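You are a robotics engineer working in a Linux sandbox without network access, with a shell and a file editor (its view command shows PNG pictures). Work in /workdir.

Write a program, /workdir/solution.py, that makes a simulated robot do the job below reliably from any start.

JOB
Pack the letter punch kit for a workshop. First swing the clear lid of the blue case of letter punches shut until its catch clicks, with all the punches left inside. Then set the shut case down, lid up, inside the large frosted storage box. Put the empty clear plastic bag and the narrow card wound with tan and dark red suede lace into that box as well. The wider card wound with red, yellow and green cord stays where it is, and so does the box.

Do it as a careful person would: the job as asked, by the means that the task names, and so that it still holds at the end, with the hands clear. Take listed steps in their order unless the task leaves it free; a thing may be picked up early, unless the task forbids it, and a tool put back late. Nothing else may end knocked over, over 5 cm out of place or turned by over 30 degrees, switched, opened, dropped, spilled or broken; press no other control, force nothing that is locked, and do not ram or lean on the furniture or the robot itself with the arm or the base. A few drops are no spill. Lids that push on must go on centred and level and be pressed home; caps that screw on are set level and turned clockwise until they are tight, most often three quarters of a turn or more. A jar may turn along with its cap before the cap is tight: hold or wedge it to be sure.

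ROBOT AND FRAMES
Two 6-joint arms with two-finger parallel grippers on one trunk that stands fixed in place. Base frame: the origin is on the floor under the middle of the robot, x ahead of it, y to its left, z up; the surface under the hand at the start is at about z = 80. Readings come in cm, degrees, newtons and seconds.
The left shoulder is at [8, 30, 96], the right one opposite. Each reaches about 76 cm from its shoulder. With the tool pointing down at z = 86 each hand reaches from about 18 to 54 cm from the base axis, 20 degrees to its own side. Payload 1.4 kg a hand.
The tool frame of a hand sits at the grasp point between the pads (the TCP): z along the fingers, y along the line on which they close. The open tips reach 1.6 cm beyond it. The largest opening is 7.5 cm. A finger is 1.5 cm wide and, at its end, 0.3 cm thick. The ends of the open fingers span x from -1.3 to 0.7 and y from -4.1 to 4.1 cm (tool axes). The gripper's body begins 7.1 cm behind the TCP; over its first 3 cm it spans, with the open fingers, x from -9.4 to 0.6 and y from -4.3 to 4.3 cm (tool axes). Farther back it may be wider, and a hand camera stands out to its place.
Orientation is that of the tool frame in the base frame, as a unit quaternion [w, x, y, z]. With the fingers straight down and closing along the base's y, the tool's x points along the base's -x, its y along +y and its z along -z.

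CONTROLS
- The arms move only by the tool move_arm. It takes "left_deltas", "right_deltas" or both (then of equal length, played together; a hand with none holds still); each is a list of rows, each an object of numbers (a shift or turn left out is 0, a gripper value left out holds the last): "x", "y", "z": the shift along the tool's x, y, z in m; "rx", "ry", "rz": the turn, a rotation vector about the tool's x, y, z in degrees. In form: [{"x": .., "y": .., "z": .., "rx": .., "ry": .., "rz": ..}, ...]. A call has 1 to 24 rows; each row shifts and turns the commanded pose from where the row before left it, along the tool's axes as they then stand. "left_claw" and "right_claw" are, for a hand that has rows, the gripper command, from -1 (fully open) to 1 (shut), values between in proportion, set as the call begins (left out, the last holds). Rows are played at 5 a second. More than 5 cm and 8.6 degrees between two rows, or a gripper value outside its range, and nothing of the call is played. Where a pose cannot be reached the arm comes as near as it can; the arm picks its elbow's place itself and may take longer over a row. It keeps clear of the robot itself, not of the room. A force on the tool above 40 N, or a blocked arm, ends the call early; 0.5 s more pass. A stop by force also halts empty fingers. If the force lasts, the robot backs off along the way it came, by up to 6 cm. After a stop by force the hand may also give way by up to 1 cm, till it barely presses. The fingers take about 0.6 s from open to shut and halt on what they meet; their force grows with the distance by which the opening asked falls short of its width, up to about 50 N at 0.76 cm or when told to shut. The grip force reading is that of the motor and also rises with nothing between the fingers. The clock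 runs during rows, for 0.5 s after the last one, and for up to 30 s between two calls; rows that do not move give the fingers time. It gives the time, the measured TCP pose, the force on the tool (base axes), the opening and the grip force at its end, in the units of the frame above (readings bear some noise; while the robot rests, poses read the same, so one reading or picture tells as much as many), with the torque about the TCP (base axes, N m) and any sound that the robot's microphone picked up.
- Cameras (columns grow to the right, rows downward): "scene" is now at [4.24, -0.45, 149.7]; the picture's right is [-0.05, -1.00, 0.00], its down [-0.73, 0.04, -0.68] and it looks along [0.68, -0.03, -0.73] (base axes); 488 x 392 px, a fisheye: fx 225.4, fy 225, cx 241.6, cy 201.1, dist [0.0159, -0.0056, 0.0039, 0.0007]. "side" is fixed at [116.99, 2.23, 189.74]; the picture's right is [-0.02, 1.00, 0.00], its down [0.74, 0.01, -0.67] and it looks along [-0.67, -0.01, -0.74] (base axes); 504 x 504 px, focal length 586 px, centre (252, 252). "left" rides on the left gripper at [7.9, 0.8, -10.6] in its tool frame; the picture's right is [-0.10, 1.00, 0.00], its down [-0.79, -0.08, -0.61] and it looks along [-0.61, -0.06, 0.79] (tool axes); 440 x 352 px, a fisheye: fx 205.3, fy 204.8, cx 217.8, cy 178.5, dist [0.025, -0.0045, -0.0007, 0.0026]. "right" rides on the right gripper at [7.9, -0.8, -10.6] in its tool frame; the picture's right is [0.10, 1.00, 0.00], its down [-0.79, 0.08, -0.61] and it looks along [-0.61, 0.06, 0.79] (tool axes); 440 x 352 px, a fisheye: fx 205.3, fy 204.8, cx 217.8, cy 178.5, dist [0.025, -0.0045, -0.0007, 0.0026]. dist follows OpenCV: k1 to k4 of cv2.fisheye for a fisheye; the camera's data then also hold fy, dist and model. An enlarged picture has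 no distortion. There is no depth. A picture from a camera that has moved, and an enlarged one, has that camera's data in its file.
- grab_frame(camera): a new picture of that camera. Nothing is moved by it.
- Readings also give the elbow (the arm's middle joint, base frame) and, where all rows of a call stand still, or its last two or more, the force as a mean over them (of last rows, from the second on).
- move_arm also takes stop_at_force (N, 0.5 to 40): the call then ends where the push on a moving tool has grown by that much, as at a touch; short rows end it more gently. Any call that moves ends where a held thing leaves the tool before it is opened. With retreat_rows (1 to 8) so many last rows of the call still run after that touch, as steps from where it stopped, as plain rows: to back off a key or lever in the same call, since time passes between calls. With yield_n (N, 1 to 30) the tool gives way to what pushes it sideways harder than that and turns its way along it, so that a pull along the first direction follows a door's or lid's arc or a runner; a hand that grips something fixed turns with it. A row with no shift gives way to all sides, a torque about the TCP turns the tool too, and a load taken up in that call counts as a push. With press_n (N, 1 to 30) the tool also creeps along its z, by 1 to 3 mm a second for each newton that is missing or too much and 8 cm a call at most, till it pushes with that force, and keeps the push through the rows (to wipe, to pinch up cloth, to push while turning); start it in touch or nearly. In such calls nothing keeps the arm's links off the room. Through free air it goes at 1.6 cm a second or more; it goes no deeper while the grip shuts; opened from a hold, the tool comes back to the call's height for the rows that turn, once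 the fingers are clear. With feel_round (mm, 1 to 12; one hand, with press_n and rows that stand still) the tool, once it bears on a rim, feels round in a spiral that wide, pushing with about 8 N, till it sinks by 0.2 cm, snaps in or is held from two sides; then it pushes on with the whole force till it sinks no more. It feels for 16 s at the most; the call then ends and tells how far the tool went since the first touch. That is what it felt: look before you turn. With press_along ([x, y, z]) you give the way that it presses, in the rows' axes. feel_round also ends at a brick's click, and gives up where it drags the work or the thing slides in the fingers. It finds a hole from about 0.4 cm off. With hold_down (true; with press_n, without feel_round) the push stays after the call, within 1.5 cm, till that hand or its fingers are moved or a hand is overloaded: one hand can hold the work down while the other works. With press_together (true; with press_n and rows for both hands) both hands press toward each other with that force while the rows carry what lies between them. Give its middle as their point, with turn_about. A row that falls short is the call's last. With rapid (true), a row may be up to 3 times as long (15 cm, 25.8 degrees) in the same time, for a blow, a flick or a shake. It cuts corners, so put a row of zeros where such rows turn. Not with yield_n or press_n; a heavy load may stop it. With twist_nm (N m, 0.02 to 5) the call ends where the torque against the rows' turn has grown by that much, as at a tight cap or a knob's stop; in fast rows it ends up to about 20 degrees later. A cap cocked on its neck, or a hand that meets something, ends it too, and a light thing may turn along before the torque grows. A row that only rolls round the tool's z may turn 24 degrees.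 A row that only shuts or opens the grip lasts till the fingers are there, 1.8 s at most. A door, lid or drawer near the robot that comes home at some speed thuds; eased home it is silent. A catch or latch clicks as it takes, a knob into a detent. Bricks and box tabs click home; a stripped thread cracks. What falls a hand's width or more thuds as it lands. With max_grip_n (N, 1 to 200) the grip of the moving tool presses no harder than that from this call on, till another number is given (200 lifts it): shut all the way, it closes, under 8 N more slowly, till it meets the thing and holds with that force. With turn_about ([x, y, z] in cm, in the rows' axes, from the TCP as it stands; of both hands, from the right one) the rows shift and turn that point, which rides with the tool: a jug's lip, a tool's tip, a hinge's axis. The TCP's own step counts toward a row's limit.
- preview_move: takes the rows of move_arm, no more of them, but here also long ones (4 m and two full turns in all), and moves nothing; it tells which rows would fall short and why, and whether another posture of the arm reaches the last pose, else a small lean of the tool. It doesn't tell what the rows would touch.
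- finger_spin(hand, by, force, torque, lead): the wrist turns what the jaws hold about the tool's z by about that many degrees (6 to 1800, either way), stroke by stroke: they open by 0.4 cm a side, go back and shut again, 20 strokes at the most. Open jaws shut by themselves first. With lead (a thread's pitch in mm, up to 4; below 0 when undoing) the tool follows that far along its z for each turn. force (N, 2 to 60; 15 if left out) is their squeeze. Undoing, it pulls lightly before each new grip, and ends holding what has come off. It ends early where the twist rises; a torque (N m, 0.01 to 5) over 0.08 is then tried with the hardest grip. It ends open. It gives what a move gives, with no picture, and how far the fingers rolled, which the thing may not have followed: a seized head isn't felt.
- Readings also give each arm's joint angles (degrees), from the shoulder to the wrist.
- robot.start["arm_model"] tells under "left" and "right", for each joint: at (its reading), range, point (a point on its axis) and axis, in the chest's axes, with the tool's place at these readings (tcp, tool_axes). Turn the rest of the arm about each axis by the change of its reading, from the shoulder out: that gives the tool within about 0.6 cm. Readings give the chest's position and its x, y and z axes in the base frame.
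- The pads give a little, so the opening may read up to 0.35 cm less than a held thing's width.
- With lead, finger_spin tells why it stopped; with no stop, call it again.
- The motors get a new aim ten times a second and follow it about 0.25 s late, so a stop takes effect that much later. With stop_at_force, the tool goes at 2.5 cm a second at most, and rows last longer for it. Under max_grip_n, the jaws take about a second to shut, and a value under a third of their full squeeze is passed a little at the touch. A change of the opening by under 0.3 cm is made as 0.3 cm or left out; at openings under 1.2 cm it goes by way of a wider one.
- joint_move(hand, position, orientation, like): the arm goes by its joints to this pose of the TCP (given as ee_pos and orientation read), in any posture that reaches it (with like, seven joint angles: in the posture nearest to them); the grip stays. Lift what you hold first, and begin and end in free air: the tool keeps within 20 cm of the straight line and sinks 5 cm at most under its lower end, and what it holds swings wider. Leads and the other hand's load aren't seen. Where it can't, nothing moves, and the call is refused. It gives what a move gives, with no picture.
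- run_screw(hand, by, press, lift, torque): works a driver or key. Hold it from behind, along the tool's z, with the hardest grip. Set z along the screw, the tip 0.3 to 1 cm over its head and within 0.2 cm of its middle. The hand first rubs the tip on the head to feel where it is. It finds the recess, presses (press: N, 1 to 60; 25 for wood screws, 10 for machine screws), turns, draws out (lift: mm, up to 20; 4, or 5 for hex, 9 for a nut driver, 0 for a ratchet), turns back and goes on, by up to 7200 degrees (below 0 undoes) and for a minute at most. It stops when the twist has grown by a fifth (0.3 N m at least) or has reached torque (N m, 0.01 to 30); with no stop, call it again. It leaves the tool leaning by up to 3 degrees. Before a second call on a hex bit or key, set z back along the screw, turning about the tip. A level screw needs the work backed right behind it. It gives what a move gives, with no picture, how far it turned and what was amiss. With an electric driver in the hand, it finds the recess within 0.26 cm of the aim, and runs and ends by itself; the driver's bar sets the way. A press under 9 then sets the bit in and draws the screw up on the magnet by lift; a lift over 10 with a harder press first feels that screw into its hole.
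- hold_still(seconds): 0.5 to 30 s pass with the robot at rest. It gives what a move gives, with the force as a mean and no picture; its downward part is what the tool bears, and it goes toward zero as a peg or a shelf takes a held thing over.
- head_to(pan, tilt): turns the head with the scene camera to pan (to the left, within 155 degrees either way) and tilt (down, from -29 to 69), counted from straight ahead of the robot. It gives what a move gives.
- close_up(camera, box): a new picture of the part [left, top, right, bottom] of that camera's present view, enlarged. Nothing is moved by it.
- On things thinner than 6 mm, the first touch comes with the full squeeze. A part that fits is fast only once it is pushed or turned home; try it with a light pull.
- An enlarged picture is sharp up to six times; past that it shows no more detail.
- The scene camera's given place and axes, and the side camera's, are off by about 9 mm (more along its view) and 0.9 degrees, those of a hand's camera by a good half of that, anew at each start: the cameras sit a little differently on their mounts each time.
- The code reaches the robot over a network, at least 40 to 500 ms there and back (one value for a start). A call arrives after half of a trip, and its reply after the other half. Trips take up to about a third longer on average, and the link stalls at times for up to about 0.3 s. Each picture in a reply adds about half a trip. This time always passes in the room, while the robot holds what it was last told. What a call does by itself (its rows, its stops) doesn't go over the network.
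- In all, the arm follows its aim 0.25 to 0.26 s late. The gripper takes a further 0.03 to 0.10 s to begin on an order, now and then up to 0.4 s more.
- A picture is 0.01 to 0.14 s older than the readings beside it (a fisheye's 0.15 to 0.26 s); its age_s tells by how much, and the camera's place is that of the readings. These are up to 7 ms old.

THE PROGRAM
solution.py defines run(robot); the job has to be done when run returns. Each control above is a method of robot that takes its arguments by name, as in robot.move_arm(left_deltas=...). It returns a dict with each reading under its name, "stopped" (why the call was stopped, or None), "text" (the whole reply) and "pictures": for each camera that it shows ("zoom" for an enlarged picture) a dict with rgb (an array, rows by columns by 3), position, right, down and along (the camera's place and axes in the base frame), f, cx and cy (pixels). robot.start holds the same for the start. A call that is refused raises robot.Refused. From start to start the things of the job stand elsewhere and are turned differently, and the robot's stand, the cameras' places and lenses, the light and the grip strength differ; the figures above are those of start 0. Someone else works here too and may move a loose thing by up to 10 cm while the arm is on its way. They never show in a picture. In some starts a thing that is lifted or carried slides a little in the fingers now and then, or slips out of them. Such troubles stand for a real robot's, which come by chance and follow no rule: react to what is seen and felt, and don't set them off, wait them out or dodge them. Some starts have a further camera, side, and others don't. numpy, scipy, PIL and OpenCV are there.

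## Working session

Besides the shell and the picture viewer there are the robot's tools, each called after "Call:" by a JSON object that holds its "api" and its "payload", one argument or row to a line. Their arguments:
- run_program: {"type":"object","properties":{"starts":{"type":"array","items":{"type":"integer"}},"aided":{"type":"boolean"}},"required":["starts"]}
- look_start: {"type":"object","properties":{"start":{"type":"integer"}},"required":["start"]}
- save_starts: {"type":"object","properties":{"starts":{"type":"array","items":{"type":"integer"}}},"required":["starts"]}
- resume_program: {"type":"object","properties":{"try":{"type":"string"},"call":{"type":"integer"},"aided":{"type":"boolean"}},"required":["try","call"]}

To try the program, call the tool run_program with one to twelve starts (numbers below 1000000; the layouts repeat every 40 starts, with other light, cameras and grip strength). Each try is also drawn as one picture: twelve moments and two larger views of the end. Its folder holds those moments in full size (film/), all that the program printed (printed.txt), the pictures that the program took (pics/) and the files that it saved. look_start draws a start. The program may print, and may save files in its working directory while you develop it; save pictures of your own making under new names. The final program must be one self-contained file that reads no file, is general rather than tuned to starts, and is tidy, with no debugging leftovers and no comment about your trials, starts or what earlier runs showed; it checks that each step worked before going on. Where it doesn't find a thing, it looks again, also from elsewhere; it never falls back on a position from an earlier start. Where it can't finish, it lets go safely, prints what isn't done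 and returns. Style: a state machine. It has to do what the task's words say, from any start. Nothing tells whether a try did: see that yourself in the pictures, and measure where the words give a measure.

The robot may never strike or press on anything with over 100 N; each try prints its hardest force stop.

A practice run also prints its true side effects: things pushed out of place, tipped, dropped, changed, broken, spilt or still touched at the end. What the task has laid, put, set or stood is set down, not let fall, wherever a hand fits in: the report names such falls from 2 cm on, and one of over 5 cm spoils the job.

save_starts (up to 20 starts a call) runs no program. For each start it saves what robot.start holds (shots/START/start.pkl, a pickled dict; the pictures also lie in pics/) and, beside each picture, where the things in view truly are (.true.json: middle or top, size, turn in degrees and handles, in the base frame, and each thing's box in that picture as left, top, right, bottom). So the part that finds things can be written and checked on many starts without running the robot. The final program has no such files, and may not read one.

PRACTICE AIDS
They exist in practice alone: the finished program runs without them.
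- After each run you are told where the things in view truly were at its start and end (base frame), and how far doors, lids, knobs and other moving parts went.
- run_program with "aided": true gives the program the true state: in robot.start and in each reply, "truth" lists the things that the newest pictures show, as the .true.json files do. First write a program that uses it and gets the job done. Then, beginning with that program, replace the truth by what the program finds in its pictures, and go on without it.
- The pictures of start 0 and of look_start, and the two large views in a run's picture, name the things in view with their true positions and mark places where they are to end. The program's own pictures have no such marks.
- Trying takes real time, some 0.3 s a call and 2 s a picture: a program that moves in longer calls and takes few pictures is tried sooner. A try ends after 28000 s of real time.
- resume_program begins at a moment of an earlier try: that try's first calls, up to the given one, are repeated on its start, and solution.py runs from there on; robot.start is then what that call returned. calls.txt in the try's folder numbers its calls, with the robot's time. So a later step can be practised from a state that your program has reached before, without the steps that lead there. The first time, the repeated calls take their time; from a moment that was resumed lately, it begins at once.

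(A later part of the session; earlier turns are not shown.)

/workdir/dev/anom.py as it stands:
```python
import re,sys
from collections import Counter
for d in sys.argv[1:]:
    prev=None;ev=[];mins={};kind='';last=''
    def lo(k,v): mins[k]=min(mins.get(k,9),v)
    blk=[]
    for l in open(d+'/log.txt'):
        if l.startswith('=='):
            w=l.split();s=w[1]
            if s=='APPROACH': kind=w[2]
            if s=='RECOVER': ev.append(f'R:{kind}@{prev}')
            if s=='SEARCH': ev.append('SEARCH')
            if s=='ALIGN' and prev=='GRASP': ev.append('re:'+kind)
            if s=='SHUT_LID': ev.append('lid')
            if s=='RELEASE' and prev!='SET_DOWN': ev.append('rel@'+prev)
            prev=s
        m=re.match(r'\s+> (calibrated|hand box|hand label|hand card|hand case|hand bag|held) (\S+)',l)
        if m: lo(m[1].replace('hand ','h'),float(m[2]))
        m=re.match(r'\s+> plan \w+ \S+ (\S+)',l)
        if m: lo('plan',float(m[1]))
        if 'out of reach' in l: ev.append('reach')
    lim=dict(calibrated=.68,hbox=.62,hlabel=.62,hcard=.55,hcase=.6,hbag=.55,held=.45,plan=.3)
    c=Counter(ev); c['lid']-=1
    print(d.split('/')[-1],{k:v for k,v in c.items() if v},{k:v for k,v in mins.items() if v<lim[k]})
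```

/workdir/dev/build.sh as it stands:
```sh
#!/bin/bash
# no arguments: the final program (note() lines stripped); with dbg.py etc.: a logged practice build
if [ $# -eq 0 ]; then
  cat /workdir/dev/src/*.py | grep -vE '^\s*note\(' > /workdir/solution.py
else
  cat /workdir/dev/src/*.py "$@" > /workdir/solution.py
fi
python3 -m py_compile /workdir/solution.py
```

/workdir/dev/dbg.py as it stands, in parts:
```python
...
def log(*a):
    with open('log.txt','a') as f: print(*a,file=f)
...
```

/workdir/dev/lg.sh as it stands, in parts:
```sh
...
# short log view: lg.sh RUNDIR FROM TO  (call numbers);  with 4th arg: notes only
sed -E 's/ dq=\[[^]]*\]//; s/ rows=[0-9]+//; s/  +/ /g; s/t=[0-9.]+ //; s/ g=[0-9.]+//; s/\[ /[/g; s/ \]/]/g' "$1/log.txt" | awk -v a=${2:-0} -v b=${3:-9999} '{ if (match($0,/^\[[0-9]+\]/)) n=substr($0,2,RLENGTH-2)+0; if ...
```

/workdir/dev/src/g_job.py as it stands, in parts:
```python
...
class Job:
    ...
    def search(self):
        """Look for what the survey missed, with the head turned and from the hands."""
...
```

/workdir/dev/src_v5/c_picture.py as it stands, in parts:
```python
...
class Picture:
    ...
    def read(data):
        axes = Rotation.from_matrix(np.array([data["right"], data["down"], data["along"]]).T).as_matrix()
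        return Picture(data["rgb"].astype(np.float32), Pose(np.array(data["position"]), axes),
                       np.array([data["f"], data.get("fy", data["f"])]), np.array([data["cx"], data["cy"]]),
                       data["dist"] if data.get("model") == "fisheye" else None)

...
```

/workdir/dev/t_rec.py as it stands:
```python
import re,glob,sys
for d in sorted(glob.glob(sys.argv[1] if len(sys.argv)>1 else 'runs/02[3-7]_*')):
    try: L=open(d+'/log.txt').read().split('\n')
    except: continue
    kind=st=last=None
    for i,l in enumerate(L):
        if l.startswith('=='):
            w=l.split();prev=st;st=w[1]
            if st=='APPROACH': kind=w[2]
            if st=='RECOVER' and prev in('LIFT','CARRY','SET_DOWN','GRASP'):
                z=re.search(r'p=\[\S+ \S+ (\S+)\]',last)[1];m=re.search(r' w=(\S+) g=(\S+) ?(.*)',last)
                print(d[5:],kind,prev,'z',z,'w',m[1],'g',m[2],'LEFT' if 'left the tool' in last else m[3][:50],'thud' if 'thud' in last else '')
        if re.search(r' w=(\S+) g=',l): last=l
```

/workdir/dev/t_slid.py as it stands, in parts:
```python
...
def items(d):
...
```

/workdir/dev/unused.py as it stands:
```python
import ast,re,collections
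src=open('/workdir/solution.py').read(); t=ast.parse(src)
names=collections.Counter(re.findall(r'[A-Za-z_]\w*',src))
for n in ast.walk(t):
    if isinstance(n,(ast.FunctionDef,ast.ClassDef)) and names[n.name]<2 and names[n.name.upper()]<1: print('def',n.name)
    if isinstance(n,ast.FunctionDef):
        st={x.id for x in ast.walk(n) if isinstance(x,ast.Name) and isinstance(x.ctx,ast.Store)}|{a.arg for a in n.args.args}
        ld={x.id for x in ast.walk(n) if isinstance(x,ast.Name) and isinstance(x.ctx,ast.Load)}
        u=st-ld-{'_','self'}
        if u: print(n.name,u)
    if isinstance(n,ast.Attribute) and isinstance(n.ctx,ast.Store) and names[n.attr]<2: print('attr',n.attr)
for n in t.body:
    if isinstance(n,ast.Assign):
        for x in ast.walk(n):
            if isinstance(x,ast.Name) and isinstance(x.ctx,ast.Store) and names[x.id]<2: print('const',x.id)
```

Call:
{"api": "run_program", "payload": {
  "starts": [137,153,173,183,193,188,189,191,199,200,201,202],
  "aided": true
}}

```text
start 137: the program ran to its end; ended at 682 s after 346 calls; force stops 0; side effects: none; picture: runs/029_start137/film.png
truly, at the start (base frame, cm): punch case lid middle [54.1, 0.0, 85.7], turned to 105.0 degrees (shut 0.0, open 105.0); letter punch case middle [47.3, 0.0, 81.4], turned -90.0 degrees; frosted storage box top [44.9, -30.1, 80.3], turned -90.0 degrees; clear cord bag middle [47.5, 19.0, 81.2]; frosted storage box middle [44.9, -30.1, 85.2], turned -90.0 degrees; suede lace card middle [39.2, 44.2, 81.2], turned 96.0 degrees; letter punch middle [45.5, -7.5, 82.6], turned -90.0 degrees; letter punch middle [45.5, 7.5, 82.6], turned -90.0 degrees; letter punch middle [47.5, -7.5, 82.6], turned -90.0 degrees; letter punch middle [47.5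, 7.5, 82.6], turned -90.0 degrees; letter punch middle [49.5, -7.5, 82.6], turned -90.0 degrees; letter punch middle [49.5, 7.5, 82.6], turned -90.0 degrees; letter punch middle [45.5, -6.0, 82.6], turned -90.0 degrees; letter punch middle [45.5, 6.0, 82.6], turned -90.0 degrees; letter punch middle [47.5, -6.0, 82.6], turned -90.0 degrees; letter punch middle [47.5, 6.0, 82.6], turned -90.0 degrees
truly, at the end (base frame, cm): punch case lid middle [45.2, -23.6, 85.1], turned to -0.0 degrees (shut 0.0, open 105.0); letter punch case middle [45.0, -23.6, 81.8], turned -90.0 degrees; frosted storage box top [44.9, -30.1, 80.3], turned -90.0 degrees; clear cord bag middle [46.4, -38.6, 80.9]; frosted storage box middle [44.9, -30.1, 85.2], turned -90.0 degrees; suede lace card middle [45.1, -39.4, 81.9], turned 178.0 degrees
truly, parts that move: punch case lid turns from 0 (shut) to 105 (open) degrees: 105 at the start, -0 to 105 on the way, -0 at the end; coil winder crank turns from 0 (shut) to 360 (open) degrees: 0 at the start, 0 to 0 on the way, 0 at the end; copper wire reel turns from 0 (shut) to 360 (open) degrees: 0 at the start, 0 to 0 on the way, 0 at the end; spray bottle trigger turns from 0 (shut) to 20 (open) degrees: -0 at the start, -0 to -0 on the way, -0 at the end
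The kit is packed.

start 153: the program ran to its end; ended at 493 s after 274 calls; force stops 0; side effects: none; picture: runs/029_start153/film.png
truly, at the start (base frame, cm): punch case lid middle [44.1, 10.0, 85.7], turned to 105.0 degrees (shut 0.0, open 105.0); letter punch case middle [37.3, 10.0, 81.4], turned -90.0 degrees; frosted storage box top [37.9, -26.0, 80.3], turned -81.0 degrees; clear cord bag middle [37.5, 29.0, 81.2]; frosted storage box middle [37.9, -26.0, 85.2], turned -81.0 degrees; suede lace card middle [36.4, 40.7, 81.2], turned -85.0 degrees; letter punch middle [39.5, 17.5, 82.6], turned -90.0 degrees; letter punch middle [37.5, 17.5, 82.6], turned -90.0 degrees; letter punch middle [35.5, 17.5, 82.6], turned -90.0 degrees; letter punch middle [39.5, 16.0, 82.6], turned -90.0 degrees; letter punch middle [37.5, 16.0, 82.6], turned -90.0 degrees; letter punch middle [35.5, 16.0, 82.6], turned -90.0 degrees; letter punch middle [39.5, 14.5, 82.6], turned -90.0 degrees; letter punch middle [37.5, 14.5, 82.6], turned -90.0 degrees; letter punch middle [35.5, 14.5, 82.6], turned -90.0 degrees; letter punch middle [39.5, 13.0, 82.6], turned -90.0 degrees
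truly, at the end (base frame, cm): punch case lid middle [36.5, -19.7, 85.1], turned to -0.0 degrees (shut 0.0, open 105.0); letter punch case middle [36.4, -19.8, 81.8], turned -81.0 degrees; frosted storage box top [37.9, -26.0, 80.3], turned -81.0 degrees; clear cord bag middle [41.8, -34.7, 81.0]; frosted storage box middle [37.9, -26.0, 85.2], turned -81.0 degrees; suede lace card middle [39.2, -35.1, 81.7], turned -174.0 degrees; letter punch middle [35.8, -27.5, 83.0], turned -81.0 degrees; letter punch middle [35.6, -26.0, 83.0], turned -81.0 degrees; letter punch middle [35.3, -24.5, 83.0], turned -81.0 degrees
truly, parts that move: punch case lid turns from 0 (shut) to 105 (open) degrees: 105 at the start, -0 to 105 on the way, -0 at the end; coil winder crank turns from 0 (shut) to 360 (open) degrees: 0 at the start, 0 to 0 on the way, 0 at the end; copper wire reel turns from 0 (shut) to 360 (open) degrees: 0 at the start, 0 to 0 on the way, 0 at the end
The kit is packed.

start 173: the program ran to its end; ended at 662 s after 304 calls; force stops 0; side effects: none; picture: runs/029_start173/film.png
truly, at the start (base frame, cm): punch case lid middle [44.1, 10.0, 85.7], turned to 105.0 degrees (shut 0.0, open 105.0); letter punch case middle [37.3, 10.0, 81.4], turned -90.0 degrees; frosted storage box top [37.5, -20.0, 80.3], turned -90.0 degrees; clear cord bag middle [37.5, 29.0, 81.2]; frosted storage box middle [37.5, -20.0, 85.2], turned -90.0 degrees; suede lace card middle [28.5, 49.0, 81.2], turned 155.0 degrees; letter punch middle [39.5, 17.5, 82.6], turned -90.0 degrees; letter punch middle [37.5, 17.5, 82.6], turned -90.0 degrees; letter punch middle [35.5, 17.5, 82.6], turned -90.0 degrees; letter punch middle [39.5, 16.0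, 82.6], turned -90.0 degrees; letter punch middle [37.5, 16.0, 82.6], turned -90.0 degrees; letter punch middle [35.5, 16.0, 82.6], turned -90.0 degrees; letter punch middle [39.5, 14.5, 82.6], turned -90.0 degrees; letter punch middle [37.5, 14.5, 82.6], turned -90.0 degrees; letter punch middle [35.5, 14.5, 82.6], turned -90.0 degrees; letter punch middle [39.5, 13.0, 82.6], turned -90.0 degrees
truly, at the end (base frame, cm): punch case lid middle [38.0, -13.4, 85.1], turned to -0.0 degrees (shut 0.0, open 105.0); letter punch case middle [38.2, -13.4, 81.8], turned 90.0 degrees; frosted storage box top [37.5, -20.0, 80.3], turned -90.0 degrees; clear cord bag middle [36.6, -28.1, 80.8]; frosted storage box middle [37.5, -20.0, 85.2], turned -90.0 degrees; suede lace card middle [37.0, -28.2, 81.8], turned 175.0 degrees
truly, parts that move: punch case lid turns from 0 (shut) to 105 (open) degrees: 105 at the start, -0 to 105 on the way, -0 at the end; coil winder crank turns from 0 (shut) to 360 (open) degrees: 0 at the start, 0 to 0 on the way, 0 at the end; copper wire reel turns from 0 (shut) to 360 (open) degrees: 0 at the start, 0 to 0 on the way, 0 at the end
The kit is packed.

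start 183: the program ran to its end; ended at 631 s after 311 calls; force stops 0; side effects: none; picture: runs/029_start183/film.png
truly, at the start (base frame, cm): punch case lid middle [49.1, 10.0, 85.7], turned to 105.0 degrees (shut 0.0, open 105.0); letter punch case middle [42.3, 10.0, 81.4], turned -90.0 degrees; frosted storage box top [37.2, -17.5, 80.3], turned 94.0 degrees; clear cord bag middle [42.5, 29.0, 81.2]; frosted storage box middle [37.2, -17.5, 85.2], turned 94.0 degrees; suede lace card middle [46.8, 52.7, 81.2], turned 156.0 degrees; letter punch middle [40.5, 17.5, 82.6], turned -90.0 degrees; letter punch middle [42.5, 17.5, 82.6], turned -90.0 degrees; letter punch middle [44.5, 17.5, 82.6], turned -90.0 degrees; letter punch middle [40.5, 16.0, 82.6], turned -90.0 degrees; letter punch middle [42.5, 16.0, 82.6], turned -90.0 degrees; letter punch middle [44.5, 16.0, 82.6], turned -90.0 degrees; letter punch middle [40.5, 14.5, 82.6], turned -90.0 degrees; letter punch middle [42.5, 14.5, 82.6], turned -90.0 degrees; letter punch middle [44.5, 14.5, 82.6], turned -90.0 degrees; letter punch middle [40.5, 13.0, 82.6], turned -90.0 degrees
truly, at the end (base frame, cm): punch case lid middle [37.4, -10.8, 85.1], turned to -0.0 degrees (shut 0.0, open 105.0); letter punch case middle [37.5, -10.8, 81.8], turned 94.0 degrees; frosted storage box top [37.2, -17.5, 80.3], turned 94.0 degrees; clear cord bag middle [33.6, -25.5, 81.7]; frosted storage box middle [37.2, -17.5, 85.2], turned 94.0 degrees; suede lace card middle [38.1, -26.5, 81.7], turned -180.0 degrees
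truly, parts that move: punch case lid turns from 0 (shut) to 105 (open) degrees: 105 at the start, -0 to 105 on the way, -0 at the end; coil winder crank turns from 0 (shut) to 360 (open) degrees: 0 at the start, 0 to 0 on the way, 0 at the end; copper wire reel turns from 0 (shut) to 360 (open) degrees: 0 at the start, 0 to 0 on the way, 0 at the end; spray bottle trigger turns from 0 (shut) to 20 (open) degrees: -0 at the start, -0 to -0 on the way, -0 at the end; ultrasonic cleaner lid turns from 0 (shut) to 98 (open) degrees: -0 at the start, -0 to -0 on the way, -0 at the end
The kit is packed.

start 193: the program ran to its end; ended at 551 s after 274 calls; force stops 0; side effects: none; picture: runs/029_start193/film.png
truly, at the start (base frame, cm): punch case lid middle [44.1, 10.0, 85.7], turned to 105.0 degrees (shut 0.0, open 105.0); letter punch case middle [37.3, 10.0, 81.4], turned -90.0 degrees; frosted storage box top [37.9, -26.0, 80.3], turned -81.0 degrees; clear cord bag middle [37.5, 29.0, 81.2]; frosted storage box middle [37.9, -26.0, 85.2], turned -81.0 degrees; suede lace card middle [36.4, 40.7, 81.2], turned -85.0 degrees; letter punch middle [39.5, 17.5, 82.6], turned -90.0 degrees; letter punch middle [37.5, 17.5, 82.6], turned -90.0 degrees; letter punch middle [35.5, 17.5, 82.6], turned -90.0 degrees; letter punch middle [39.5, 16.0, 82.6], turned -90.0 degrees; letter punch middle [37.5, 16.0, 82.6], turned -90.0 degrees; letter punch middle [35.5, 16.0, 82.6], turned -90.0 degrees; letter punch middle [39.5, 14.5, 82.6], turned -90.0 degrees; letter punch middle [37.5, 14.5, 82.6], turned -90.0 degrees; letter punch middle [35.5, 14.5, 82.6], turned -90.0 degrees; letter punch middle [39.5, 13.0, 82.6], turned -90.0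 degrees
truly, at the end (base frame, cm): punch case lid middle [40.1, -32.9, 85.1], turned to -0.0 degrees (shut 0.0, open 105.0); letter punch case middle [40.3, -32.8, 81.8], turned 99.0 degrees; frosted storage box top [37.9, -26.0, 80.3], turned -81.0 degrees; clear cord bag middle [42.0, -16.5, 81.8]; frosted storage box middle [37.9, -26.0, 85.2], turned -81.0 degrees; suede lace card middle [37.3, -17.5, 81.6], turned 4.0 degrees; letter punch middle [39.3, -40.6, 83.0], turned 99.0 degrees; letter punch middle [39.0, -39.1, 83.0], turned 99.0 degrees; letter punch middle [37.4, -28.7, 83.0], turned 99.0 degrees; letter punch middle [37.2, -27.2, 83.0], turned 99.0 degrees
truly, parts that move: punch case lid turns from 0 (shut) to 105 (open) degrees: 105 at the start, -0 to 105 on the way, -0 at the end; coil winder crank turns from 0 (shut) to 360 (open) degrees: 0 at the start, 0 to 0 on the way, 0 at the end; copper wire reel turns from 0 (shut) to 360 (open) degrees: 0 at the start, 0 to 0 on the way, 0 at the end
The kit is packed.

start 188: the program ran to its end; ended at 438 s after 216 calls; force stops 0; side effects: none; picture: runs/029_start188/film.png
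truly, at the start (base frame, cm): punch case lid middle [49.1, -15.0, 85.7], turned to 105.0 degrees (shut 0.0, open 105.0); letter punch case middle [42.3, -15.0, 81.4], turned -90.0 degrees; frosted storage box top [40.5, -53.9, 80.3], turned -72.0 degrees; clear cord bag middle [42.5, 4.0, 81.2]; frosted storage box middle [40.5, -53.9, 85.2], turned -72.0 degrees; suede lace card middle [48.3, 20.7, 81.2], turned 85.0 degrees; letter punch middle [40.5, -22.5, 82.6], turned -90.0 degrees; letter punch middle [42.5, -22.5, 82.6], turned -90.0 degrees; letter punch middle [44.5, -22.5, 82.6], turned -90.0 degrees; letter punch middle [40.5, -21.0, 82.6], turned -90.0 degrees; letter punch middle [42.5, -21.0, 82.6], turned -90.0 degrees; letter punch middle [44.5, -21.0, 82.6], turned -90.0 degrees; letter punch middle [40.5, -19.5, 82.6], turned -90.0 degrees; letter punch middle [42.5, -19.5, 82.6], turned -90.0 degrees; letter punch middle [44.5, -19.5, 82.6], turned -90.0 degrees; letter punch middle [40.5, -18.0, 82.6], turned -90.0 degrees
truly, at the end (base frame, cm): punch case lid middle [38.5, -47.6, 85.1], turned to -0.0 degrees (shut 0.0, open 105.0); letter punch case middle [38.6, -47.5, 81.8], turned 108.0 degrees; frosted storage box top [40.5, -53.9, 80.3], turned -72.0 degrees; clear cord bag middle [43.4, -60.7, 80.9]; frosted storage box middle [40.5, -53.9, 85.2], turned -72.0 degrees; suede lace card middle [42.2, -62.0, 81.9], turned -165.0 degrees; letter punch middle [35.1, -43.9, 83.0], turned 108.0 degrees; letter punch middle [34.7, -42.4, 83.0], turned 108.0 degrees; letter punch middle [35.6, -45.3, 83.0], turned 108.0 degrees; letter punch middle [34.2, -41.0, 83.0], turned 108.0 degrees; letter punch middle [36.1, -46.7, 83.0],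 turned 108.0 degrees; letter punch middle [36.6, -48.1, 83.0], turned 108.0 degrees; letter punch middle [37.0, -49.6, 83.0], turned 108.0 degrees; letter punch middle [37.5, -51.0, 83.0], turned 108.0 degrees; letter punch middle [38.0, -52.4, 83.0], turned 108.0 degrees; letter punch middle [38.4, -53.9, 83.0], turned 108.0 degrees
truly, parts that move: punch case lid turns from 0 (shut) to 105 (open) degrees: 105 at the start, -0 to 105 on the way, -0 at the end; coil winder crank turns from 0 (shut) to 360 (open) degrees: 0 at the start, 0 to 0 on the way, 0 at the end; copper wire reel turns from 0 (shut) to 360 (open) degrees: 0 at the start, 0 to 0 on the way, 0 at the end; punch guide turns from 0 (shut) to 100 (open) degrees: -0 at the start, -0 to -0 on the way, -0 at the end; spray bottle trigger turns from 0 (shut) to 20 (open) degrees: -0 at the start, -0 to -0 on the way, -0 at the end
The kit is packed.

start 189: the program ran to its end; ended at 480 s after 251 calls; force stops 0; side effects: none; picture: runs/029_start189/film.png
truly, at the start (base frame, cm): punch case lid middle [49.1, 0.0, 85.7], turned to 105.0 degrees (shut 0.0, open 105.0); letter punch case middle [42.3, 0.0, 81.4], turned -90.0 degrees; frosted storage box top [45.1, -43.3, 80.3], turned -95.0 degrees; clear cord bag middle [42.5, 19.0, 81.2]; frosted storage box middle [45.1, -43.3, 85.2], turned -95.0 degrees; suede lace card middle [35.3, 44.9, 81.2], turned 172.0 degrees; letter punch middle [40.5, 7.5, 82.6], turned -90.0 degrees; letter punch middle [42.5, 7.5, 82.6], turned -90.0 degrees; letter punch middle [44.5, 7.5, 82.6], turned -90.0 degrees; letter punch middle [40.5, 6.0, 82.6], turned -90.0 degrees; letter punch middle [42.5, 6.0, 82.6], turned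 -90.0 degrees; letter punch middle [44.5, 6.0, 82.6], turned -90.0 degrees; letter punch middle [40.5, -7.5, 82.6], turned -90.0 degrees; letter punch middle [40.5, 4.5, 82.6], turned -90.0 degrees; letter punch middle [42.5, -7.5, 82.6], turned -90.0 degrees; letter punch middle [42.5, 4.5, 82.6], turned -90.0 degrees
truly, at the end (base frame, cm): punch case lid middle [45.6, -37.1, 85.1], turned to -0.0 degrees (shut 0.0, open 105.0); letter punch case middle [45.5, -37.1, 81.8], turned -95.0 degrees; frosted storage box top [45.1, -43.3, 80.3], turned -95.0 degrees; clear cord bag middle [42.7, -53.1, 80.8]; frosted storage box middle [45.1, -43.3, 85.2], turned -95.0 degrees; suede lace card middle [44.3, -52.4, 81.9], turned -6.0 degrees; letter punch middle [43.0, -44.4, 83.0], turned -95.0 degrees; letter punch middle [43.1, -42.9, 83.0], turned -95.0 degrees; letter punch middle [43.2, -41.4, 83.0], turned -95.0 degrees
truly, parts that move: punch case lid turns from 0 (shut) to 105 (open) degrees: 105 at the start, -0 to 105 on the way, -0 at the end; coil winder crank turns from 0 (shut) to 360 (open) degrees: 0 at the start, 0 to 0 on the way, 0 at the end; copper wire reel turns from 0 (shut) to 360 (open) degrees: 0 at the start, 0 to 0 on the way, 0 at the end; punch guide turns from 0 (shut) to 100 (open) degrees: -0 at the start, -0 to -0 on the way, -0 at the end; hole press ram slides from 0 (shut) to 28 (open) mm: 0 at the start, 0 to 0 on the way, 0 at the end; spray bottle trigger turns from 0 (shut) to 20 (open) degrees: -0 at the start, -0 to -0 on the way, -0 at the end; ultrasonic cleaner start key slides from 0 (shut) to 2 (open) mm: -0 at the start, -0 to -0 on the way, -0 at the end
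The kit is packed.

start 191: the program ran to its end; ended at 494 s after 263 calls; force stops 0; side effects: none; picture: runs/029_start191/film.png
truly, at the start (base frame, cm): punch case lid middle [44.1, 5.0, 85.7], turned to 105.0 degrees (shut 0.0, open 105.0); letter punch case middle [37.3, 5.0, 81.4], turned -90.0 degrees; frosted storage box top [38.0, -23.5, 80.3], turned -102.0 degrees; clear cord bag middle [37.5, 24.0, 81.2]; frosted storage box middle [38.0, -23.5, 85.2], turned -102.0 degrees; suede lace card middle [39.0, 43.8, 81.2], turned -159.0 degrees; letter punch middle [39.5, 12.5, 82.6], turned -90.0 degrees; letter punch middle [37.5, 12.5, 82.6], turned -90.0 degrees; letter punch middle [35.5, 12.5, 82.6], turned -90.0 degrees; letter punch middle [39.5, 11.0, 82.6], turned -90.0 degrees; letter punch middle [37.5, 11.0, 82.6], turned -90.0 degrees; letter punch middle [35.5, 11.0, 82.6], turned -90.0 degrees; letter punch middle [39.5, 9.5, 82.6], turned -90.0 degrees; letter punch middle [37.5, 9.5, 82.6], turned -90.0 degrees; letter punch middle [35.5, 9.5, 82.6], turned -90.0 degrees; letter punch middle [39.5, 8.0, 82.6], turned -90.0 degrees
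truly, at the end (base frame, cm): punch case lid middle [41.2, -17.5, 85.1], turned to -0.0 degrees (shut 0.0, open 105.0); letter punch case middle [41.1, -17.5, 81.8], turned -102.0 degrees; frosted storage box top [38.0, -23.5, 80.3], turned -102.0 degrees; clear cord bag middle [35.7, -33.1, 80.7]; frosted storage box middle [38.0, -23.5, 85.2], turned -102.0 degrees; suede lace card middle [35.7, -31.8, 81.8], turned 167.0 degrees
truly, parts that move: punch case lid turns from 0 (shut) to 105 (open) degrees: 105 at the start, -0 to 105 on the way, -0 at the end; coil winder crank turns from 0 (shut) to 360 (open) degrees: 0 at the start, 0 to 0 on the way, 0 at the end; copper wire reel turns from 0 (shut) to 360 (open) degrees: 0 at the start, 0 to 0 on the way, 0 at the end; spray bottle trigger turns from 0 (shut) to 20 (open) degrees: -0 at the start, -0 to -0 on the way, -0 at the end; ultrasonic cleaner start key slides from 0 (shut) to 2 (open) mm: -0 at the start, -0 to -0 on the way, -0 at the end
The kit is packed.

start 199: the program ran to its end; ended at 541 s after 309 calls; force stops 0; side effects: none; picture: runs/029_start199/film.png
truly, at the start (base frame, cm): punch case lid middle [49.1, 5.0, 85.7], turned to 105.0 degrees (shut 0.0, open 105.0); letter punch case middle [42.3, 5.0, 81.4], turned -90.0 degrees; frosted storage box top [39.8, -25.3, 80.3], turned -88.0 degrees; clear cord bag middle [42.5, 24.0, 81.2]; frosted storage box middle [39.8, -25.3, 85.2], turned -88.0 degrees; suede lace card middle [37.9, 48.1, 81.2], turned -123.0 degrees; letter punch middle [40.5, 12.5, 82.6], turned -90.0 degrees; letter punch middle [42.5, 12.5, 82.6], turned -90.0 degrees; letter punch middle [44.5, 12.5, 82.6], turned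 -90.0 degrees; letter punch middle [40.5, 11.0, 82.6], turned -90.0 degrees; letter punch middle [42.5, 11.0, 82.6], turned -90.0 degrees; letter punch middle [44.5, 11.0, 82.6], turned -90.0 degrees; letter punch middle [40.5, 9.5, 82.6], turned -90.0 degrees; letter punch middle [42.5, 9.5, 82.6], turned -90.0 degrees; letter punch middle [44.5, 9.5, 82.6], turned -90.0 degrees; letter punch middle [40.5, 8.0, 82.6], turned -90.0 degrees
truly, at the end (base frame, cm): punch case lid middle [40.6, -31.5, 85.1], turned to -0.0 degrees (shut 0.0, open 105.0); letter punch case middle [40.4, -31.6, 81.8], turned -87.0 degrees; frosted storage box top [39.8, -25.3, 80.3], turned -88.0 degrees; clear cord bag middle [41.4, -15.4, 81.1]; frosted storage box middle [39.8, -25.3, 85.2], turned -88.0 degrees; suede lace card middle [39.2, -17.1, 81.9], turned -1.0 degrees; letter punch middle [38.9, -39.2, 83.0], turned -87.0 degrees; letter punch middle [38.8, -37.7, 83.0], turned -88.0 degrees; letter punch middle [38.8, -36.2, 83.0], turned -88.0 degrees; letter punch middle [40.9, -39.1, 83.0], turned -87.0 degrees; letter punch middle [40.8, -37.6, 83.0], turned -87.0 degrees; letter punch middle [40.8, -36.1, 83.0], turned -87.0 degrees; letter punch middle [42.9, -39.0, 83.0], turned -87.0 degrees; letter punch middle [42.8, -37.5, 83.0], turned -88.0 degrees
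truly, parts that move: punch case lid turns from 0 (shut) to 105 (open) degrees: 105 at the start, -0 to 105 on the way, -0 at the end; coil winder crank turns from 0 (shut) to 360 (open) degrees: 0 at the start, 0 to 0 on the way, 0 at the end; copper wire reel turns from 0 (shut) to 360 (open) degrees: 0 at the start, 0 to 0 on the way, 0 at the end; spray bottle trigger turns from 0 (shut) to 20 (open) degrees: -0 at the start, -0 to -0 on the way, -0 at the end; ultrasonic cleaner start key slides from 0 (shut) to 2 (open) mm: -0 at the start, -0 to -0 on the way, -0 at the end
The kit is packed.

start 200: the program ran to its end; ended at 675 s after 337 calls; force stops 0; side effects: none; picture: runs/029_start200/film.png
truly, at the start (base frame, cm): punch case lid middle [49.1, 5.0, 85.7], turned to 105.0 degrees (shut 0.0, open 105.0); letter punch case middle [42.3, 5.0, 81.4], turned -90.0 degrees; frosted storage box top [37.9, -24.3, 80.3], turned -93.0 degrees; clear cord bag middle [42.5, 24.0, 81.2]; frosted storage box middle [37.9, -24.3, 85.2], turned -93.0 degrees; suede lace card middle [33.9, 41.3, 81.2], turned -62.0 degrees; letter punch middle [40.5, 12.5, 82.6], turned -90.0 degrees; letter punch middle [42.5, 12.5, 82.6], turned -90.0 degrees; letter punch middle [44.5, 12.5, 82.6], turned -90.0 degrees; letter punch middle [40.5, 11.0, 82.6], turned -90.0 degrees; letter punch middle [42.5, 11.0, 82.6], turned -90.0 degrees; letter punch middle [44.5, 11.0, 82.6], turned -90.0 degrees; letter punch middle [40.5, 9.5, 82.6], turned -90.0 degrees; letter punch middle [42.5, 9.5, 82.6], turned -90.0 degrees; letter punch middle [44.5, 9.5, 82.6], turned -90.0 degrees; letter punch middle [40.5, 8.0, 82.6], turned -90.0 degrees
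truly, at the end (base frame, cm): punch case lid middle [39.8, -18.3, 85.1], turned to -0.0 degrees (shut 0.0, open 105.0); letter punch case middle [40.0, -18.2, 81.8], turned 87.0 degrees; frosted storage box top [37.9, -24.3, 80.3], turned -93.0 degrees; clear cord bag middle [41.2, -34.1, 81.2]; frosted storage box middle [37.9, -24.3, 85.2], turned -93.0 degrees; suede lace card middle [37.2, -33.4, 81.6], turned 173.0 degrees
truly, parts that move: punch case lid turns from 0 (shut) to 105 (open) degrees: 105 at the start, -0 to 105 on the way, -0 at the end; coil winder crank turns from 0 (shut) to 360 (open) degrees: 0 at the start, 0 to 0 on the way, 0 at the end; copper wire reel turns from 0 (shut) to 360 (open) degrees: 0 at the start, 0 to 0 on the way, 0 at the end
The kit is packed.

start 201: the program ran to its end; ended at 646 s after 347 calls; force stops 0; side effects: none; picture: runs/029_start201/film.png
truly, at the start (base frame, cm): punch case lid middle [49.1, 5.0, 85.7], turned to 105.0 degrees (shut 0.0, open 105.0); letter punch case middle [42.3, 5.0, 81.4], turned -90.0 degrees; frosted storage box top [37.9, -22.9, 80.3], turned 102.0 degrees; clear cord bag middle [42.5, 24.0, 81.2]; frosted storage box middle [37.9, -22.9, 85.2], turned 102.0 degrees; suede lace card middle [46.4, 49.2, 81.2], turned -132.0 degrees; letter punch middle [40.5, 12.5, 82.6], turned -90.0 degrees; letter punch middle [42.5, 12.5, 82.6], turned -90.0 degrees; letter punch middle [44.5, 12.5, 82.6], turned -90.0 degrees; letter punch middle [40.5, 11.0, 82.6], turned -90.0 degrees; letter punch middle [42.5, 11.0, 82.6], turned -90.0 degrees; letter punch middle [44.5, 11.0, 82.6], turned -90.0 degrees; letter punch middle [40.5, 9.5, 82.6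], turned -90.0 degrees; letter punch middle [42.5, 9.5, 82.6], turned -90.0 degrees; letter punch middle [44.5, 9.5, 82.6], turned -90.0 degrees; letter punch middle [40.5, 8.0, 82.6], turned -90.0 degrees
truly, at the end (base frame, cm): punch case lid middle [40.0, -29.7, 85.1], turned to -0.0 degrees (shut 0.0, open 105.0); letter punch case middle [39.9, -29.8, 81.8], turned -78.0 degrees; frosted storage box top [37.9, -22.9, 80.3], turned 102.0 degrees; clear cord bag middle [40.6, -14.1, 81.5]; frosted storage box middle [37.9, -22.9, 85.2], turned 102.0 degrees; suede lace card middle [35.5, -14.7, 81.6], turned 9.0 degrees; letter punch middle [39.7, -37.6, 83.0], turned -78.0 degrees; letter punch middle [39.4, -36.1, 83.0], turned -78.0 degrees
truly, parts that move: punch case lid turns from 0 (shut) to 105 (open) degrees: 105 at the start, -0 to 105 on the way, -0 at the end; coil winder crank turns from 0 (shut) to 360 (open) degrees: 0 at the start, 0 to 0 on the way, 0 at the end; copper wire reel turns from 0 (shut) to 360 (open) degrees: 0 at the start, 0 to 0 on the way, 0 at the end; spray bottle trigger turns from 0 (shut) to 20 (open) degrees: -0 at the start, -0 to -0 on the way, -0 at the end; ultrasonic cleaner start key slides from 0 (shut) to 2 (open) mm: -0 at the start, -0 to -0 on the way, -0 at the end
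The kit is packed.

start 202: the program ran to its end; ended at 515 s after 263 calls; force stops 0; side effects: none; picture: runs/029_start202/film.png
truly, at the start (base frame, cm): punch case lid middle [49.1, 5.0, 85.7], turned to 105.0 degrees (shut 0.0, open 105.0); letter punch case middle [42.3, 5.0, 81.4], turned -90.0 degrees; frosted storage box top [40.8, -27.8, 80.3], turned -91.0 degrees; clear cord bag middle [42.5, 24.0, 81.2]; frosted storage box middle [40.8, -27.8, 85.2], turned -91.0 degrees; suede lace card middle [44.3, 43.9, 81.2], turned -1.0 degrees; letter punch middle [40.5, 12.5, 82.6], turned -90.0 degrees; letter punch middle [42.5, 12.5, 82.6], turned -90.0 degrees; letter punch middle [44.5, 12.5, 82.6], turned -90.0 degrees; letter punch middle [40.5, 11.0, 82.6], turned -90.0 degrees; letter punch middle [42.5, 11.0, 82.6], turned -90.0 degrees; letter punch middle [44.5, 11.0, 82.6], turned -90.0 degrees; letter punch middle [40.5, 9.5, 82.6], turned -90.0 degrees; letter punch middle [42.5, 9.5, 82.6], turned -90.0 degrees; letter punch middle [44.5, 9.5, 82.6], turned -90.0 degrees; letter punch middle [40.5, 8.0, 82.6], turned -90.0 degrees
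truly, at the end (base frame, cm): punch case lid middle [39.9, -21.2, 85.1], turned to -0.0 degrees (shut 0.0, open 105.0); letter punch case middle [39.7, -21.2, 81.8], turned -90.0 degrees; frosted storage box top [40.8, -27.8, 80.3], turned -91.0 degrees; clear cord bag middle [40.5, -36.4, 80.8]; frosted storage box middle [40.8, -27.8, 85.2], turned -91.0 degrees; suede lace card middle [41.4, -36.5, 81.8], turned 178.0 degrees
truly, parts that move: punch case lid turns from 0 (shut) to 105 (open) degrees: 105 at the start, -0 to 105 on the way, -0 at the end; coil winder crank turns from 0 (shut) to 360 (open) degrees: 0 at the start, 0 to 0 on the way, 0 at the end; copper wire reel turns from 0 (shut) to 360 (open) degrees: 0 at the start, 0 to 0 on the way, 0 at the end; spray bottle trigger turns from 0 (shut) to 20 (open) degrees: -0 at the start, -0 to -0 on the way, -0 at the end; ultrasonic cleaner start key slides from 0 (shut) to 2 (open) mm: -0 at the start, -0 to -0 on the way, -0 at the end
The kit is packed.
```

```bash
cd /workdir; python3 dev/anom.py runs/029_*; python3 dev/t_rec.py 'runs/029_*'; python3 - <<'E'
import re,glob
for d in sorted(glob.glob('runs/029_*')):
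    L=open(d+'/log.txt').read().split('\n')
    kind=st=None;gs=[]
    for l in L:
        if l.startswith('=='):
            w=l.split();st=w[1]
            if st=='APPROACH': kind=w[2]
        m=re.search(r' w=(\S+) g=(\S+) ?(.*)',l)
        if m and kind=='bag' and st in('LIFT','CARRY','SET_DOWN'): gs.append(float(m[2]))
    print(d[5:],'min bag grip force',min(gs))
E
```

```text
029_start137 {'reach': 2, 'R:case@LIFT': 1} {'hcase': 0.59}
029_start153 {'SEARCH': 1, 're:case': 1} {}
029_start173 {'reach': 1} {}
029_start183 {'reach': 1} {}
029_start188 {} {}
029_start189 {} {}
029_start191 {'R:bag@APPROACH': 1} {}
029_start193 {'re:case': 1} {}
029_start199 {} {}
029_start200 {'R:card@GRASP': 1} {}
029_start201 {'R:case@LIFT': 1} {'held': 0.39}
029_start202 {} {}
029_start137 case LIFT z 92.45 w 0.0 g 38.1 LEFT 
029_start200 card GRASP z 81.5 w 7.46 g 0.1   
029_start201 case LIFT z 99.8 w 0.0 g 40.6 LEFT thud
029_start137 min bag grip force 49.4
029_start153 min bag grip force 58.6
029_start173 min bag grip force 1.6
029_start183 min bag grip force 52.6
029_start188 min bag grip force 57.9
029_start189 min bag grip force 55.5
029_start191 min bag grip force 57.7
029_start193 min bag grip force 1.6
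029_start199 min bag grip force 52.3
029_start200 min bag grip force 15.1
029_start201 min bag grip force 17.6
029_start202 min bag grip force 50.7
```

```bash
cd /workdir; n=$(grep -n "== RECOVER" runs/029_start200/log.txt | head -1 | cut -d: -f1); sed -n "$((n-42)),$((n+22))p" runs/029_start200/log.txt | sed -E 's/ F=\[[^]]*\]//; s/t=[0-9.]+ //; s/ rows=[0-9]+//; s/  +/ /g' | cut -c1-165
```

```text
[224] right p=[37.36, -33.88, 84.7] lag=[0.3 0.01 0.43] [-0.2 -0.6 -0.1] w=3.98 g=0.1 
[225] right p=[37.01, -33.92, 89.28] lag=[-0.05 -0.03 -0.39] [-0.2 0.6 -0.1] w=3.98 g=0.0 
== SURVEY
[226] right p=[37.05, -33.82, 95.52] lag=[-0.01 0.07 -0.48] [-0.2 0.6 -0.1] w=3.98 g=0.0 
[227] right p=[30.16, -32.99, 98.89] lag=[ 0.27 -0.06 -0.03] [-0.3 -0.4 -0.3] w=3.98 g=0.1 
[228] right p=[3.85, -54.01, 98.97] lag=[-0.06 -0.1 -0.03] [-0.1 -0.2 0.1] w=3.98 g=0.1 
[229] pic scene TRUTH BAG [[35.5, -32.8, 81.9], 85.5]
[230] pic scene [258, 160, 382, 238]
 > box 0.81 <37.74 -24.24 82.34 y-2.1>
[231] pic scene [263, 164, 339, 236]
 > case 0.40 <38.71 -17.82 80.30 y-6.1> 0.76 <39.43 -18.79 80.30 y174.2> 0.78
[232] pic scene [102, 187, 156, 249]
 > card 0.67 <34.16 40.91 80.00 y-59.6>
 > bag 0.60 <37.59 -58.15 80.00 y0.0>
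 > film 0.08 <36.64 -31.36 80.30 y0.0>
== DECIDE
== PLAN
 > plan card -0.33 0.97
[233] left p=[3.94, 54.14, 99.08] lag=[-0.03 0.18 0.07] [0.2 0. 0.1] w=7.46 g=0.0 
== APPROACH card left src [34.2 40.9 80. ] -60 tgt [40. 6. 80.] -90 table tilt 15
[234] left p=[30.85, 40.3, 96.24] lag=[-0.41 0.07 0.24] [-0.4 -0.1 -0.4] w=7.46 g=0.0 
[236] pic left 
 > hand wide 0.67 <33.30 40.82 80.00 y-60.0> 0.67 <33.30 40.82 80.00 y-60.0>
[237] pic left [159, 56, 258, 177]
 > hand card 0.67 <33.33 40.88 80.00 y-60.1>
[238] left p=[32.57, 40.68, 88.69] lag=[0.11 0.3 0.54] [-0.2 -0.5 -0.2] w=7.46 g=0.0 
== ALIGN
[240] pic left [124, 21, 288, 180]
 > hand card 0.64 <33.62 41.13 79.36 y-60.3>
 > align 4.20 -0.11 [ 0.18 -0.03 -3.78] [ 0.17 0.5 -0.05]
[241] left p=[32.76, 40.67, 84.84] lag=[0.11 0.32 0.47] [-0.3 -1. -0.1] w=7.46 g=0.0 
[243] pic left [110, 33, 308, 204]
 > hand card 0.64 <34.04 41.39 78.92 y-61.0>
 > align 1.60 0.02 [ 0.4 0.25 -0.38] [ 0.17 0.5 -0.74]
== GRASP
[244] left p=[32.95, 40.76, 83.67] lag=[0.1 0.29 0.4 ] [-0.3 -1. -0.1] w=7.46 g=0.0 
[245] left p=[33.03, 40.8, 82.63] lag=[0.07 0.25 0.46] [-0.4 -0.9 -0.1] w=7.46 g=0.1 
[246] left p=[33.21, 40.9, 81.62] lag=[0.19 0.3 0.55] [-0.3 -1. -0.1] w=7.46 g=0.1 
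[247] left p=[33.2, 40.94, 81.57] lag=[0.21 0.33 1.3 ] [-0.1 -1.1 0. ] w=7.45 g=0.1 
[248] left p=[33.2, 41.0, 81.49] lag=[0.23 0.41 1.98] [ 0.3 -1. 0.1] w=7.45 g=0.1 
[249] left p=[33.22, 41.02, 81.49] lag=[0.25 0.43 1.98] [ 0.5 -0.9 0.1] w=6.83 g=7.6 
[250] left p=[33.31, 40.97, 81.5] lag=[0.34 0.38 1.99] [ 0.5 -0.9 0.1] w=7.46 g=0.1 
== RECOVER
== SURVEY
[252] left p=[32.82, 40.75, 95.67] lag=[-0.15 0.16 -0.33] [-0.2 0.5 0.2] w=7.5 g=0.0 
[253] left p=[3.94, 53.79, 99.16] lag=[ 0.03 -0.12 0.16] [ 0.1 -0.1 -0.2] w=7.5 g=0.0 
[254] pic scene 
[255] pic scene [258, 160, 381, 237]
 > box 0.80 <37.60 -24.23 82.47 y-2.0>
[256] pic scene [263, 164, 339, 236]
 > case 0.40 <38.71 -17.82 80.30 y-6.2> 0.76 <39.43 -18.80 80.30 y174.3> 0.78
[257] pic scene [102, 187, 156, 249]
 > card 0.67 <34.17 40.91 80.00 y-59.7>
 > bag 0.60 <37.90 -58.09 80.00 y0.0>
 > film 0.08 <36.64 -31.30 80.30 y0.0>
== DECIDE
== PLAN
 > plan card -0.33 0.98
[258] left p=[3.91, 53.82, 99.16] lag=[-0.03 0.03 0. ] [0.2 0. 0. ] w=7.5 g=0.0 
== APPROACH card left src [34.2 40.9 80. ] -60 tgt [43. 3. 80.] -105 table tilt 15
[259] left p=[31.29, 40.18, 96.04] lag=[-0.29 0.28 0.04] [-0.2 -0.2 -0.2] w=7.5 g=0.0 
[261] pic left 
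 > hand wide 0.68 <33.27 40.88 80.00 y-60.4> 0.68 <33.27 40.88 80.00 y-60.4>
[262] pic left [162, 53, 262, 175]
 > hand card 0.67 <33.32 40.95 80.00 y-60.2>
```

```bash
cd /workdir; n=$(grep -n "== RECOVER" runs/029_start201/log.txt | head -1 | cut -d: -f1); sed -n "$((n-8)),$((n+18))p" runs/029_start201/log.txt | sed -E 's/ F=\[[^]]*\]//; s/t=[0-9.]+ //; s/ rows=[0-9]+//; s/  +/ /g' | cut -c1-260; grep -E "held|== (APPROACH|RECOVER)" runs/029_start201/log.txt
```

```text
[125] right p=[43.05, 5.73, 86.13] lag=[ 0.2 -0.03 1.09] [ 1.2 -0.3 -0.1] w=7.5 g=0.0 
[126] right p=[43.16, 5.86, 85.08] lag=[0.29 0.12 1.14] [ 1.2 -0.5 -0.1] w=7.5 g=0.0 
[127] right p=[43.07, 5.76, 83.86] lag=[0.23 0.11 1.02] [ 1.2 -0.5 -0.1] w=7.5 g=0.1 
[128] right p=[43.1, 5.75, 82.97] lag=[0.25 0.14 1.1 ] [ 1.2 -0.5 -0.1] w=7.5 g=0.1 
[129] right p=[43.12, 5.73, 82.96] lag=[0.27 0.12 1.09] [ 1.1 -0.5 -0.1] w=7.11 g=55.8 
 > grasped [0.08 0.01 2.67]
== LIFT
[130] right p=[42.92, 5.12, 99.8] lag=[0. 0. 0.] [0. 0. 0.] w=0.0 g=40.6 stopped in row 14 (right hand): the held thing left the tool; the commanded pose is now the measured one ['heard: thud', 'stopped in row 14 (right hand): the held thing left the tool; the
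== RECOVER
[132] right p=[42.89, 5.15, 99.78] lag=[-0.03 0.03 -0.02] [0. 0. 0.] w=4.0 g=0.1 
== SURVEY
[133] right p=[29.67, -26.15, 98.9] lag=[ 0.1 0.05 -0.1 ] [-0.2 0.1 0.3] w=4.0 g=0.1 
[134] right p=[3.96, -53.81, 99.21] lag=[0.06 0.1 0.21] [-0.3 0.2 0.5] w=4.0 g=0.0 
[135] pic scene TRUTH LID [[43.7, 6.1, 84.7], -0.0] CASE [[43.8, 5.9, 81.4], 27.0, 0]
[136] pic scene [244, 158, 377, 253]
 > box 1.06 <38.20 -22.43 80.20 y12.1>
[137] pic scene [177, 147, 266, 234]
 > case 0.34 <41.94 7.48 80.00 y-43.8> 0.77 <43.95 6.73 80.00 y117.4> 0.78
[138] pic scene [89, 164, 146, 221]
 > card 0.72 <45.79 48.81 80.00 y-129.4>
 > bag 0.75 <42.66 23.80 80.00 y0.0>
== DECIDE
== PLAN
 > plan case 1.42 1.42
[139] right p=[3.94, -53.8, 99.18] lag=[-0.02 0.01 -0.03] [ 0.1 0.1 -0.2] w=7.5 g=0.1 
== SIGHT_BOX
[140] right p=[28.93, -22.79, 98.92] lag=[ 0.25 -0.31 -0.09] [ 0.6 0. -0.8] w=7.5 g=0.1 
== APPROACH case left src [42.8  5.4 80. ] 0 tgt [43.  6. 80.] 120 table tilt 15
   > held 0.65 <-0.12 0.01 -0.21 y-0.1 t[-0.   1.4]> 
   > held 0.67 <-0.16 -0.15 -0.10 y-0.4 t[-2.9  2.7]> 
   > held 0.71 <0.01 -0.02 0.02 y0.1 t[-0.2 -0.1]> 
== APPROACH case right src [43.4  6.  80. ] 121 tgt [ 37.  -16.1  80.3] -168 box tilt 25
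[130] t=229.5 right rows=14 p=[42.92, 5.12, 99.8] lag=[0. 0. 0.] [0. 0. 0.] F=[4.1, 5.1, 3.2] w=0.0 g=40.6 stopped in row 14 (right hand): the held thing left the tool; the commanded pose is now the measured one ['heard: thud', 'stopped in row 14 (right hand): the held thing left the tool; the commanded pose is now the measured one']
== RECOVER
== APPROACH case right src [43.9  6.7 80. ] 117 tgt [ 39.7 -28.9  80.3] 12 box tilt 25
   > held 0.53 <-0.06 -0.08 0.07 y-0.7 t[-1.2  0.3]> 
   > held 0.40 <-0.45 -1.06 -0.44 y-4.3 t[2.4 1.1]> 
   > held 0.39 <-0.28 -0.34 0.33 y-2.2 t[-2.8  0.2]> 
== APPROACH bag left src [42.6 23.7 80. ] 0 tgt [43.  6. 80.] 120 table tilt 15
== APPROACH bag right src [43.4  7.4 80. ] 120 tgt [ 36.7 -14.2  80.3] -168 box tilt 30
== APPROACH card left src [45.8 48.8 80. ] -129 tgt [40.  6. 80.] -90 table tilt 15
== APPROACH card right src [40.1  6.6 80. ] -88 tgt [ 36.6 -14.3  80.3] 12 box tilt 25
```

```bash
cd /workdir; python3 - <<'E'
import re,glob,numpy as np
from collections import defaultdict
D=defaultdict(list)
for d in sorted(glob.glob('runs/02[3-9]_*')):
    try: L=open(d+'/log.txt').read().split('\n')
    except: continue
    kind=st=None;first=None
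    for l in L:
        if l.startswith('=='):
            w=l.split();st=w[1];first=None
            if st=='APPROACH': kind=w[2]
        m=re.search(r'rows=(\d+) p=\[\S+ \S+ (\S+)\] lag=\[\s*(\S+)\s+(\S+)\s+(\S+?)\s*\].*F=\[(\S+), (\S+), (\S+)\] w=(\S+) g=(\S+)',l)
        if m and st=='GRASP':
            if first is None: first=float(m[5])
            if m[1]=='6' and float(m[9])<7.4: D[kind].append((round(float(m[5])-max(first,0),2),float(m[5]),float(m[2]),float(m[8]),float(m[9]),float(m[10]),d[5:]))
for k,v in D.items():
    a=np.array([x[:6] for x in v]);print(k,len(a),'extra lag pct',np.percentile(a[:,0],[0,50,75,90,95,100]).round(2),'z',np.percentile(a[:,2],[0,10,50,90,100]))
    for x in sorted(v)[::-1][:12]: print('  ',x)
E
```

```text
case 112 extra lag pct [-0.66  0.02  0.34  0.72  0.94  1.43] z [81.65  82.4   82.73  83.229 83.59 ]
   (1.43, 2.32, 81.65, 8.4, 6.97, 54.1, '023_start135')
   (1.24, 1.24, 83.59, 2.3, 7.1, 56.2, '025_start154')
   (1.05, 1.05, 83.39, 2.7, 7.14, 51.9, '023_start134')
   (0.99, 1.04, 83.25, 2.5, 7.1, 51.8, '027_start174')
   (0.98, 1.45, 82.95, 1.8, 7.08, 59.6, '026_start165')
   (0.95, 0.95, 83.18, 2.6, 7.1, 50.0, '027_start184')
   (0.93, 0.93, 82.98, 3.0, 7.06, 53.9, '025_start155')
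   (0.87, 0.87, 83.31, 2.7, 7.1, 52.9, '029_start199')
   (0.86, 0.86, 83.24, 0.7, 7.11, 59.1, '023_start139')
   (0.78, 1.1, 83.08, 2.1, 7.1, 59.1, '029_start193')
   (0.78, 0.86, 83.09, 2.3, 7.1, 49.7, '025_start160')
   (0.73, 1.08, 83.01, 2.3, 7.11, 60.1, '025_start158')
bag 129 extra lag pct [-0.39 -0.02  0.99  1.65  1.81  2.66] z [81.63  81.818 82.02  82.472 83.07 ]
   (2.66, 2.66, 83.07, 3.4, 0.17, 53.5, '025_start155')
   (2.31, 2.82, 82.69, 5.4, 0.19, 50.3, '029_start200')
   (2.19, 2.19, 82.75, 3.3, 0.17, 54.2, '026_start168')
   (2.06, 2.14, 82.82, 4.5, 0.19, 53.0, '023_start127')
   (1.89, 1.89, 82.74, 3.5, 0.17, 56.5, '025_start154')
   (1.87, 3.08, 82.47, 3.1, 0.2, 7.6, '026_start166')
   (1.82, 2.14, 82.38, 3.3, 0.19, 33.8, '026_start174')
   (1.8, 1.98, 82.74, 3.9, 0.18, 51.4, '026_start169')
   (1.77, 1.8, 82.33, 4.3, 0.21, 11.3, '027_start179')
   (1.7, 2.61, 82.43, 3.0, 0.18, 20.0, '023_start132')
   (1.7, 1.7, 82.63, 3.1, 0.19, 52.8, '025_start159')
   (1.69, 1.69, 82.57, 4.4, 0.17, 50.9, '025_start163')
card 149 extra lag pct [-0.44  0.1   0.79  1.23  1.43  2.22] z [81.15  81.47  81.89  82.532 82.99 ]
   (2.22, 2.51, 81.41, 15.9, 5.94, 14.4, '026_start158')
   (2.03, 2.75, 81.38, 15.8, 5.94, 14.7, '025_start158')
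   (1.74, 2.36, 81.59, 10.0, 5.96, 11.0, '023_start140')
   (1.7, 2.01, 81.33, 16.3, 6.03, 8.0, '027_start175')
   (1.58, 1.98, 81.49, 16.7, 6.83, 7.6, '029_start200')
   (1.5, 2.17, 81.62, 10.3, 5.95, 11.9, '029_start191')
   (1.49, 2.22, 81.65, 10.8, 5.94, 11.2, '024_start151')
   (1.46, 2.04, 81.15, 8.1, 5.96, 14.8, '024_start152')
   (1.39, 1.68, 81.33, 14.2, 5.94, 12.9, '024_start135')
   (1.38, 1.67, 81.51, 15.2, 5.93, 12.1, '029_start200')
   (1.36, 1.79, 81.51, 15.1, 5.92, 9.4, '025_start160')
   (1.33, 1.78, 81.31, 14.4, 5.94, 13.4, '024_start135')
```

```bash
cd /workdir/dev; ./build.sh && awk 'length>120' ../solution.py | wc -l; python3 unused.py; grep -nE "note\(|truth|open\(|pickle|TODO|debug" ../solution.py; md5sum ../solution.py; wc -l ../solution.py; cp ../solution.py final_v2.py; rm -rf src_v6; cp -r src src_v6
```

```text
0
def __call__
def __matmul__
bag {'_camera'}
e851e359ca825fff82e141223efead8a  ../solution.py
1608 ../solution.py
```

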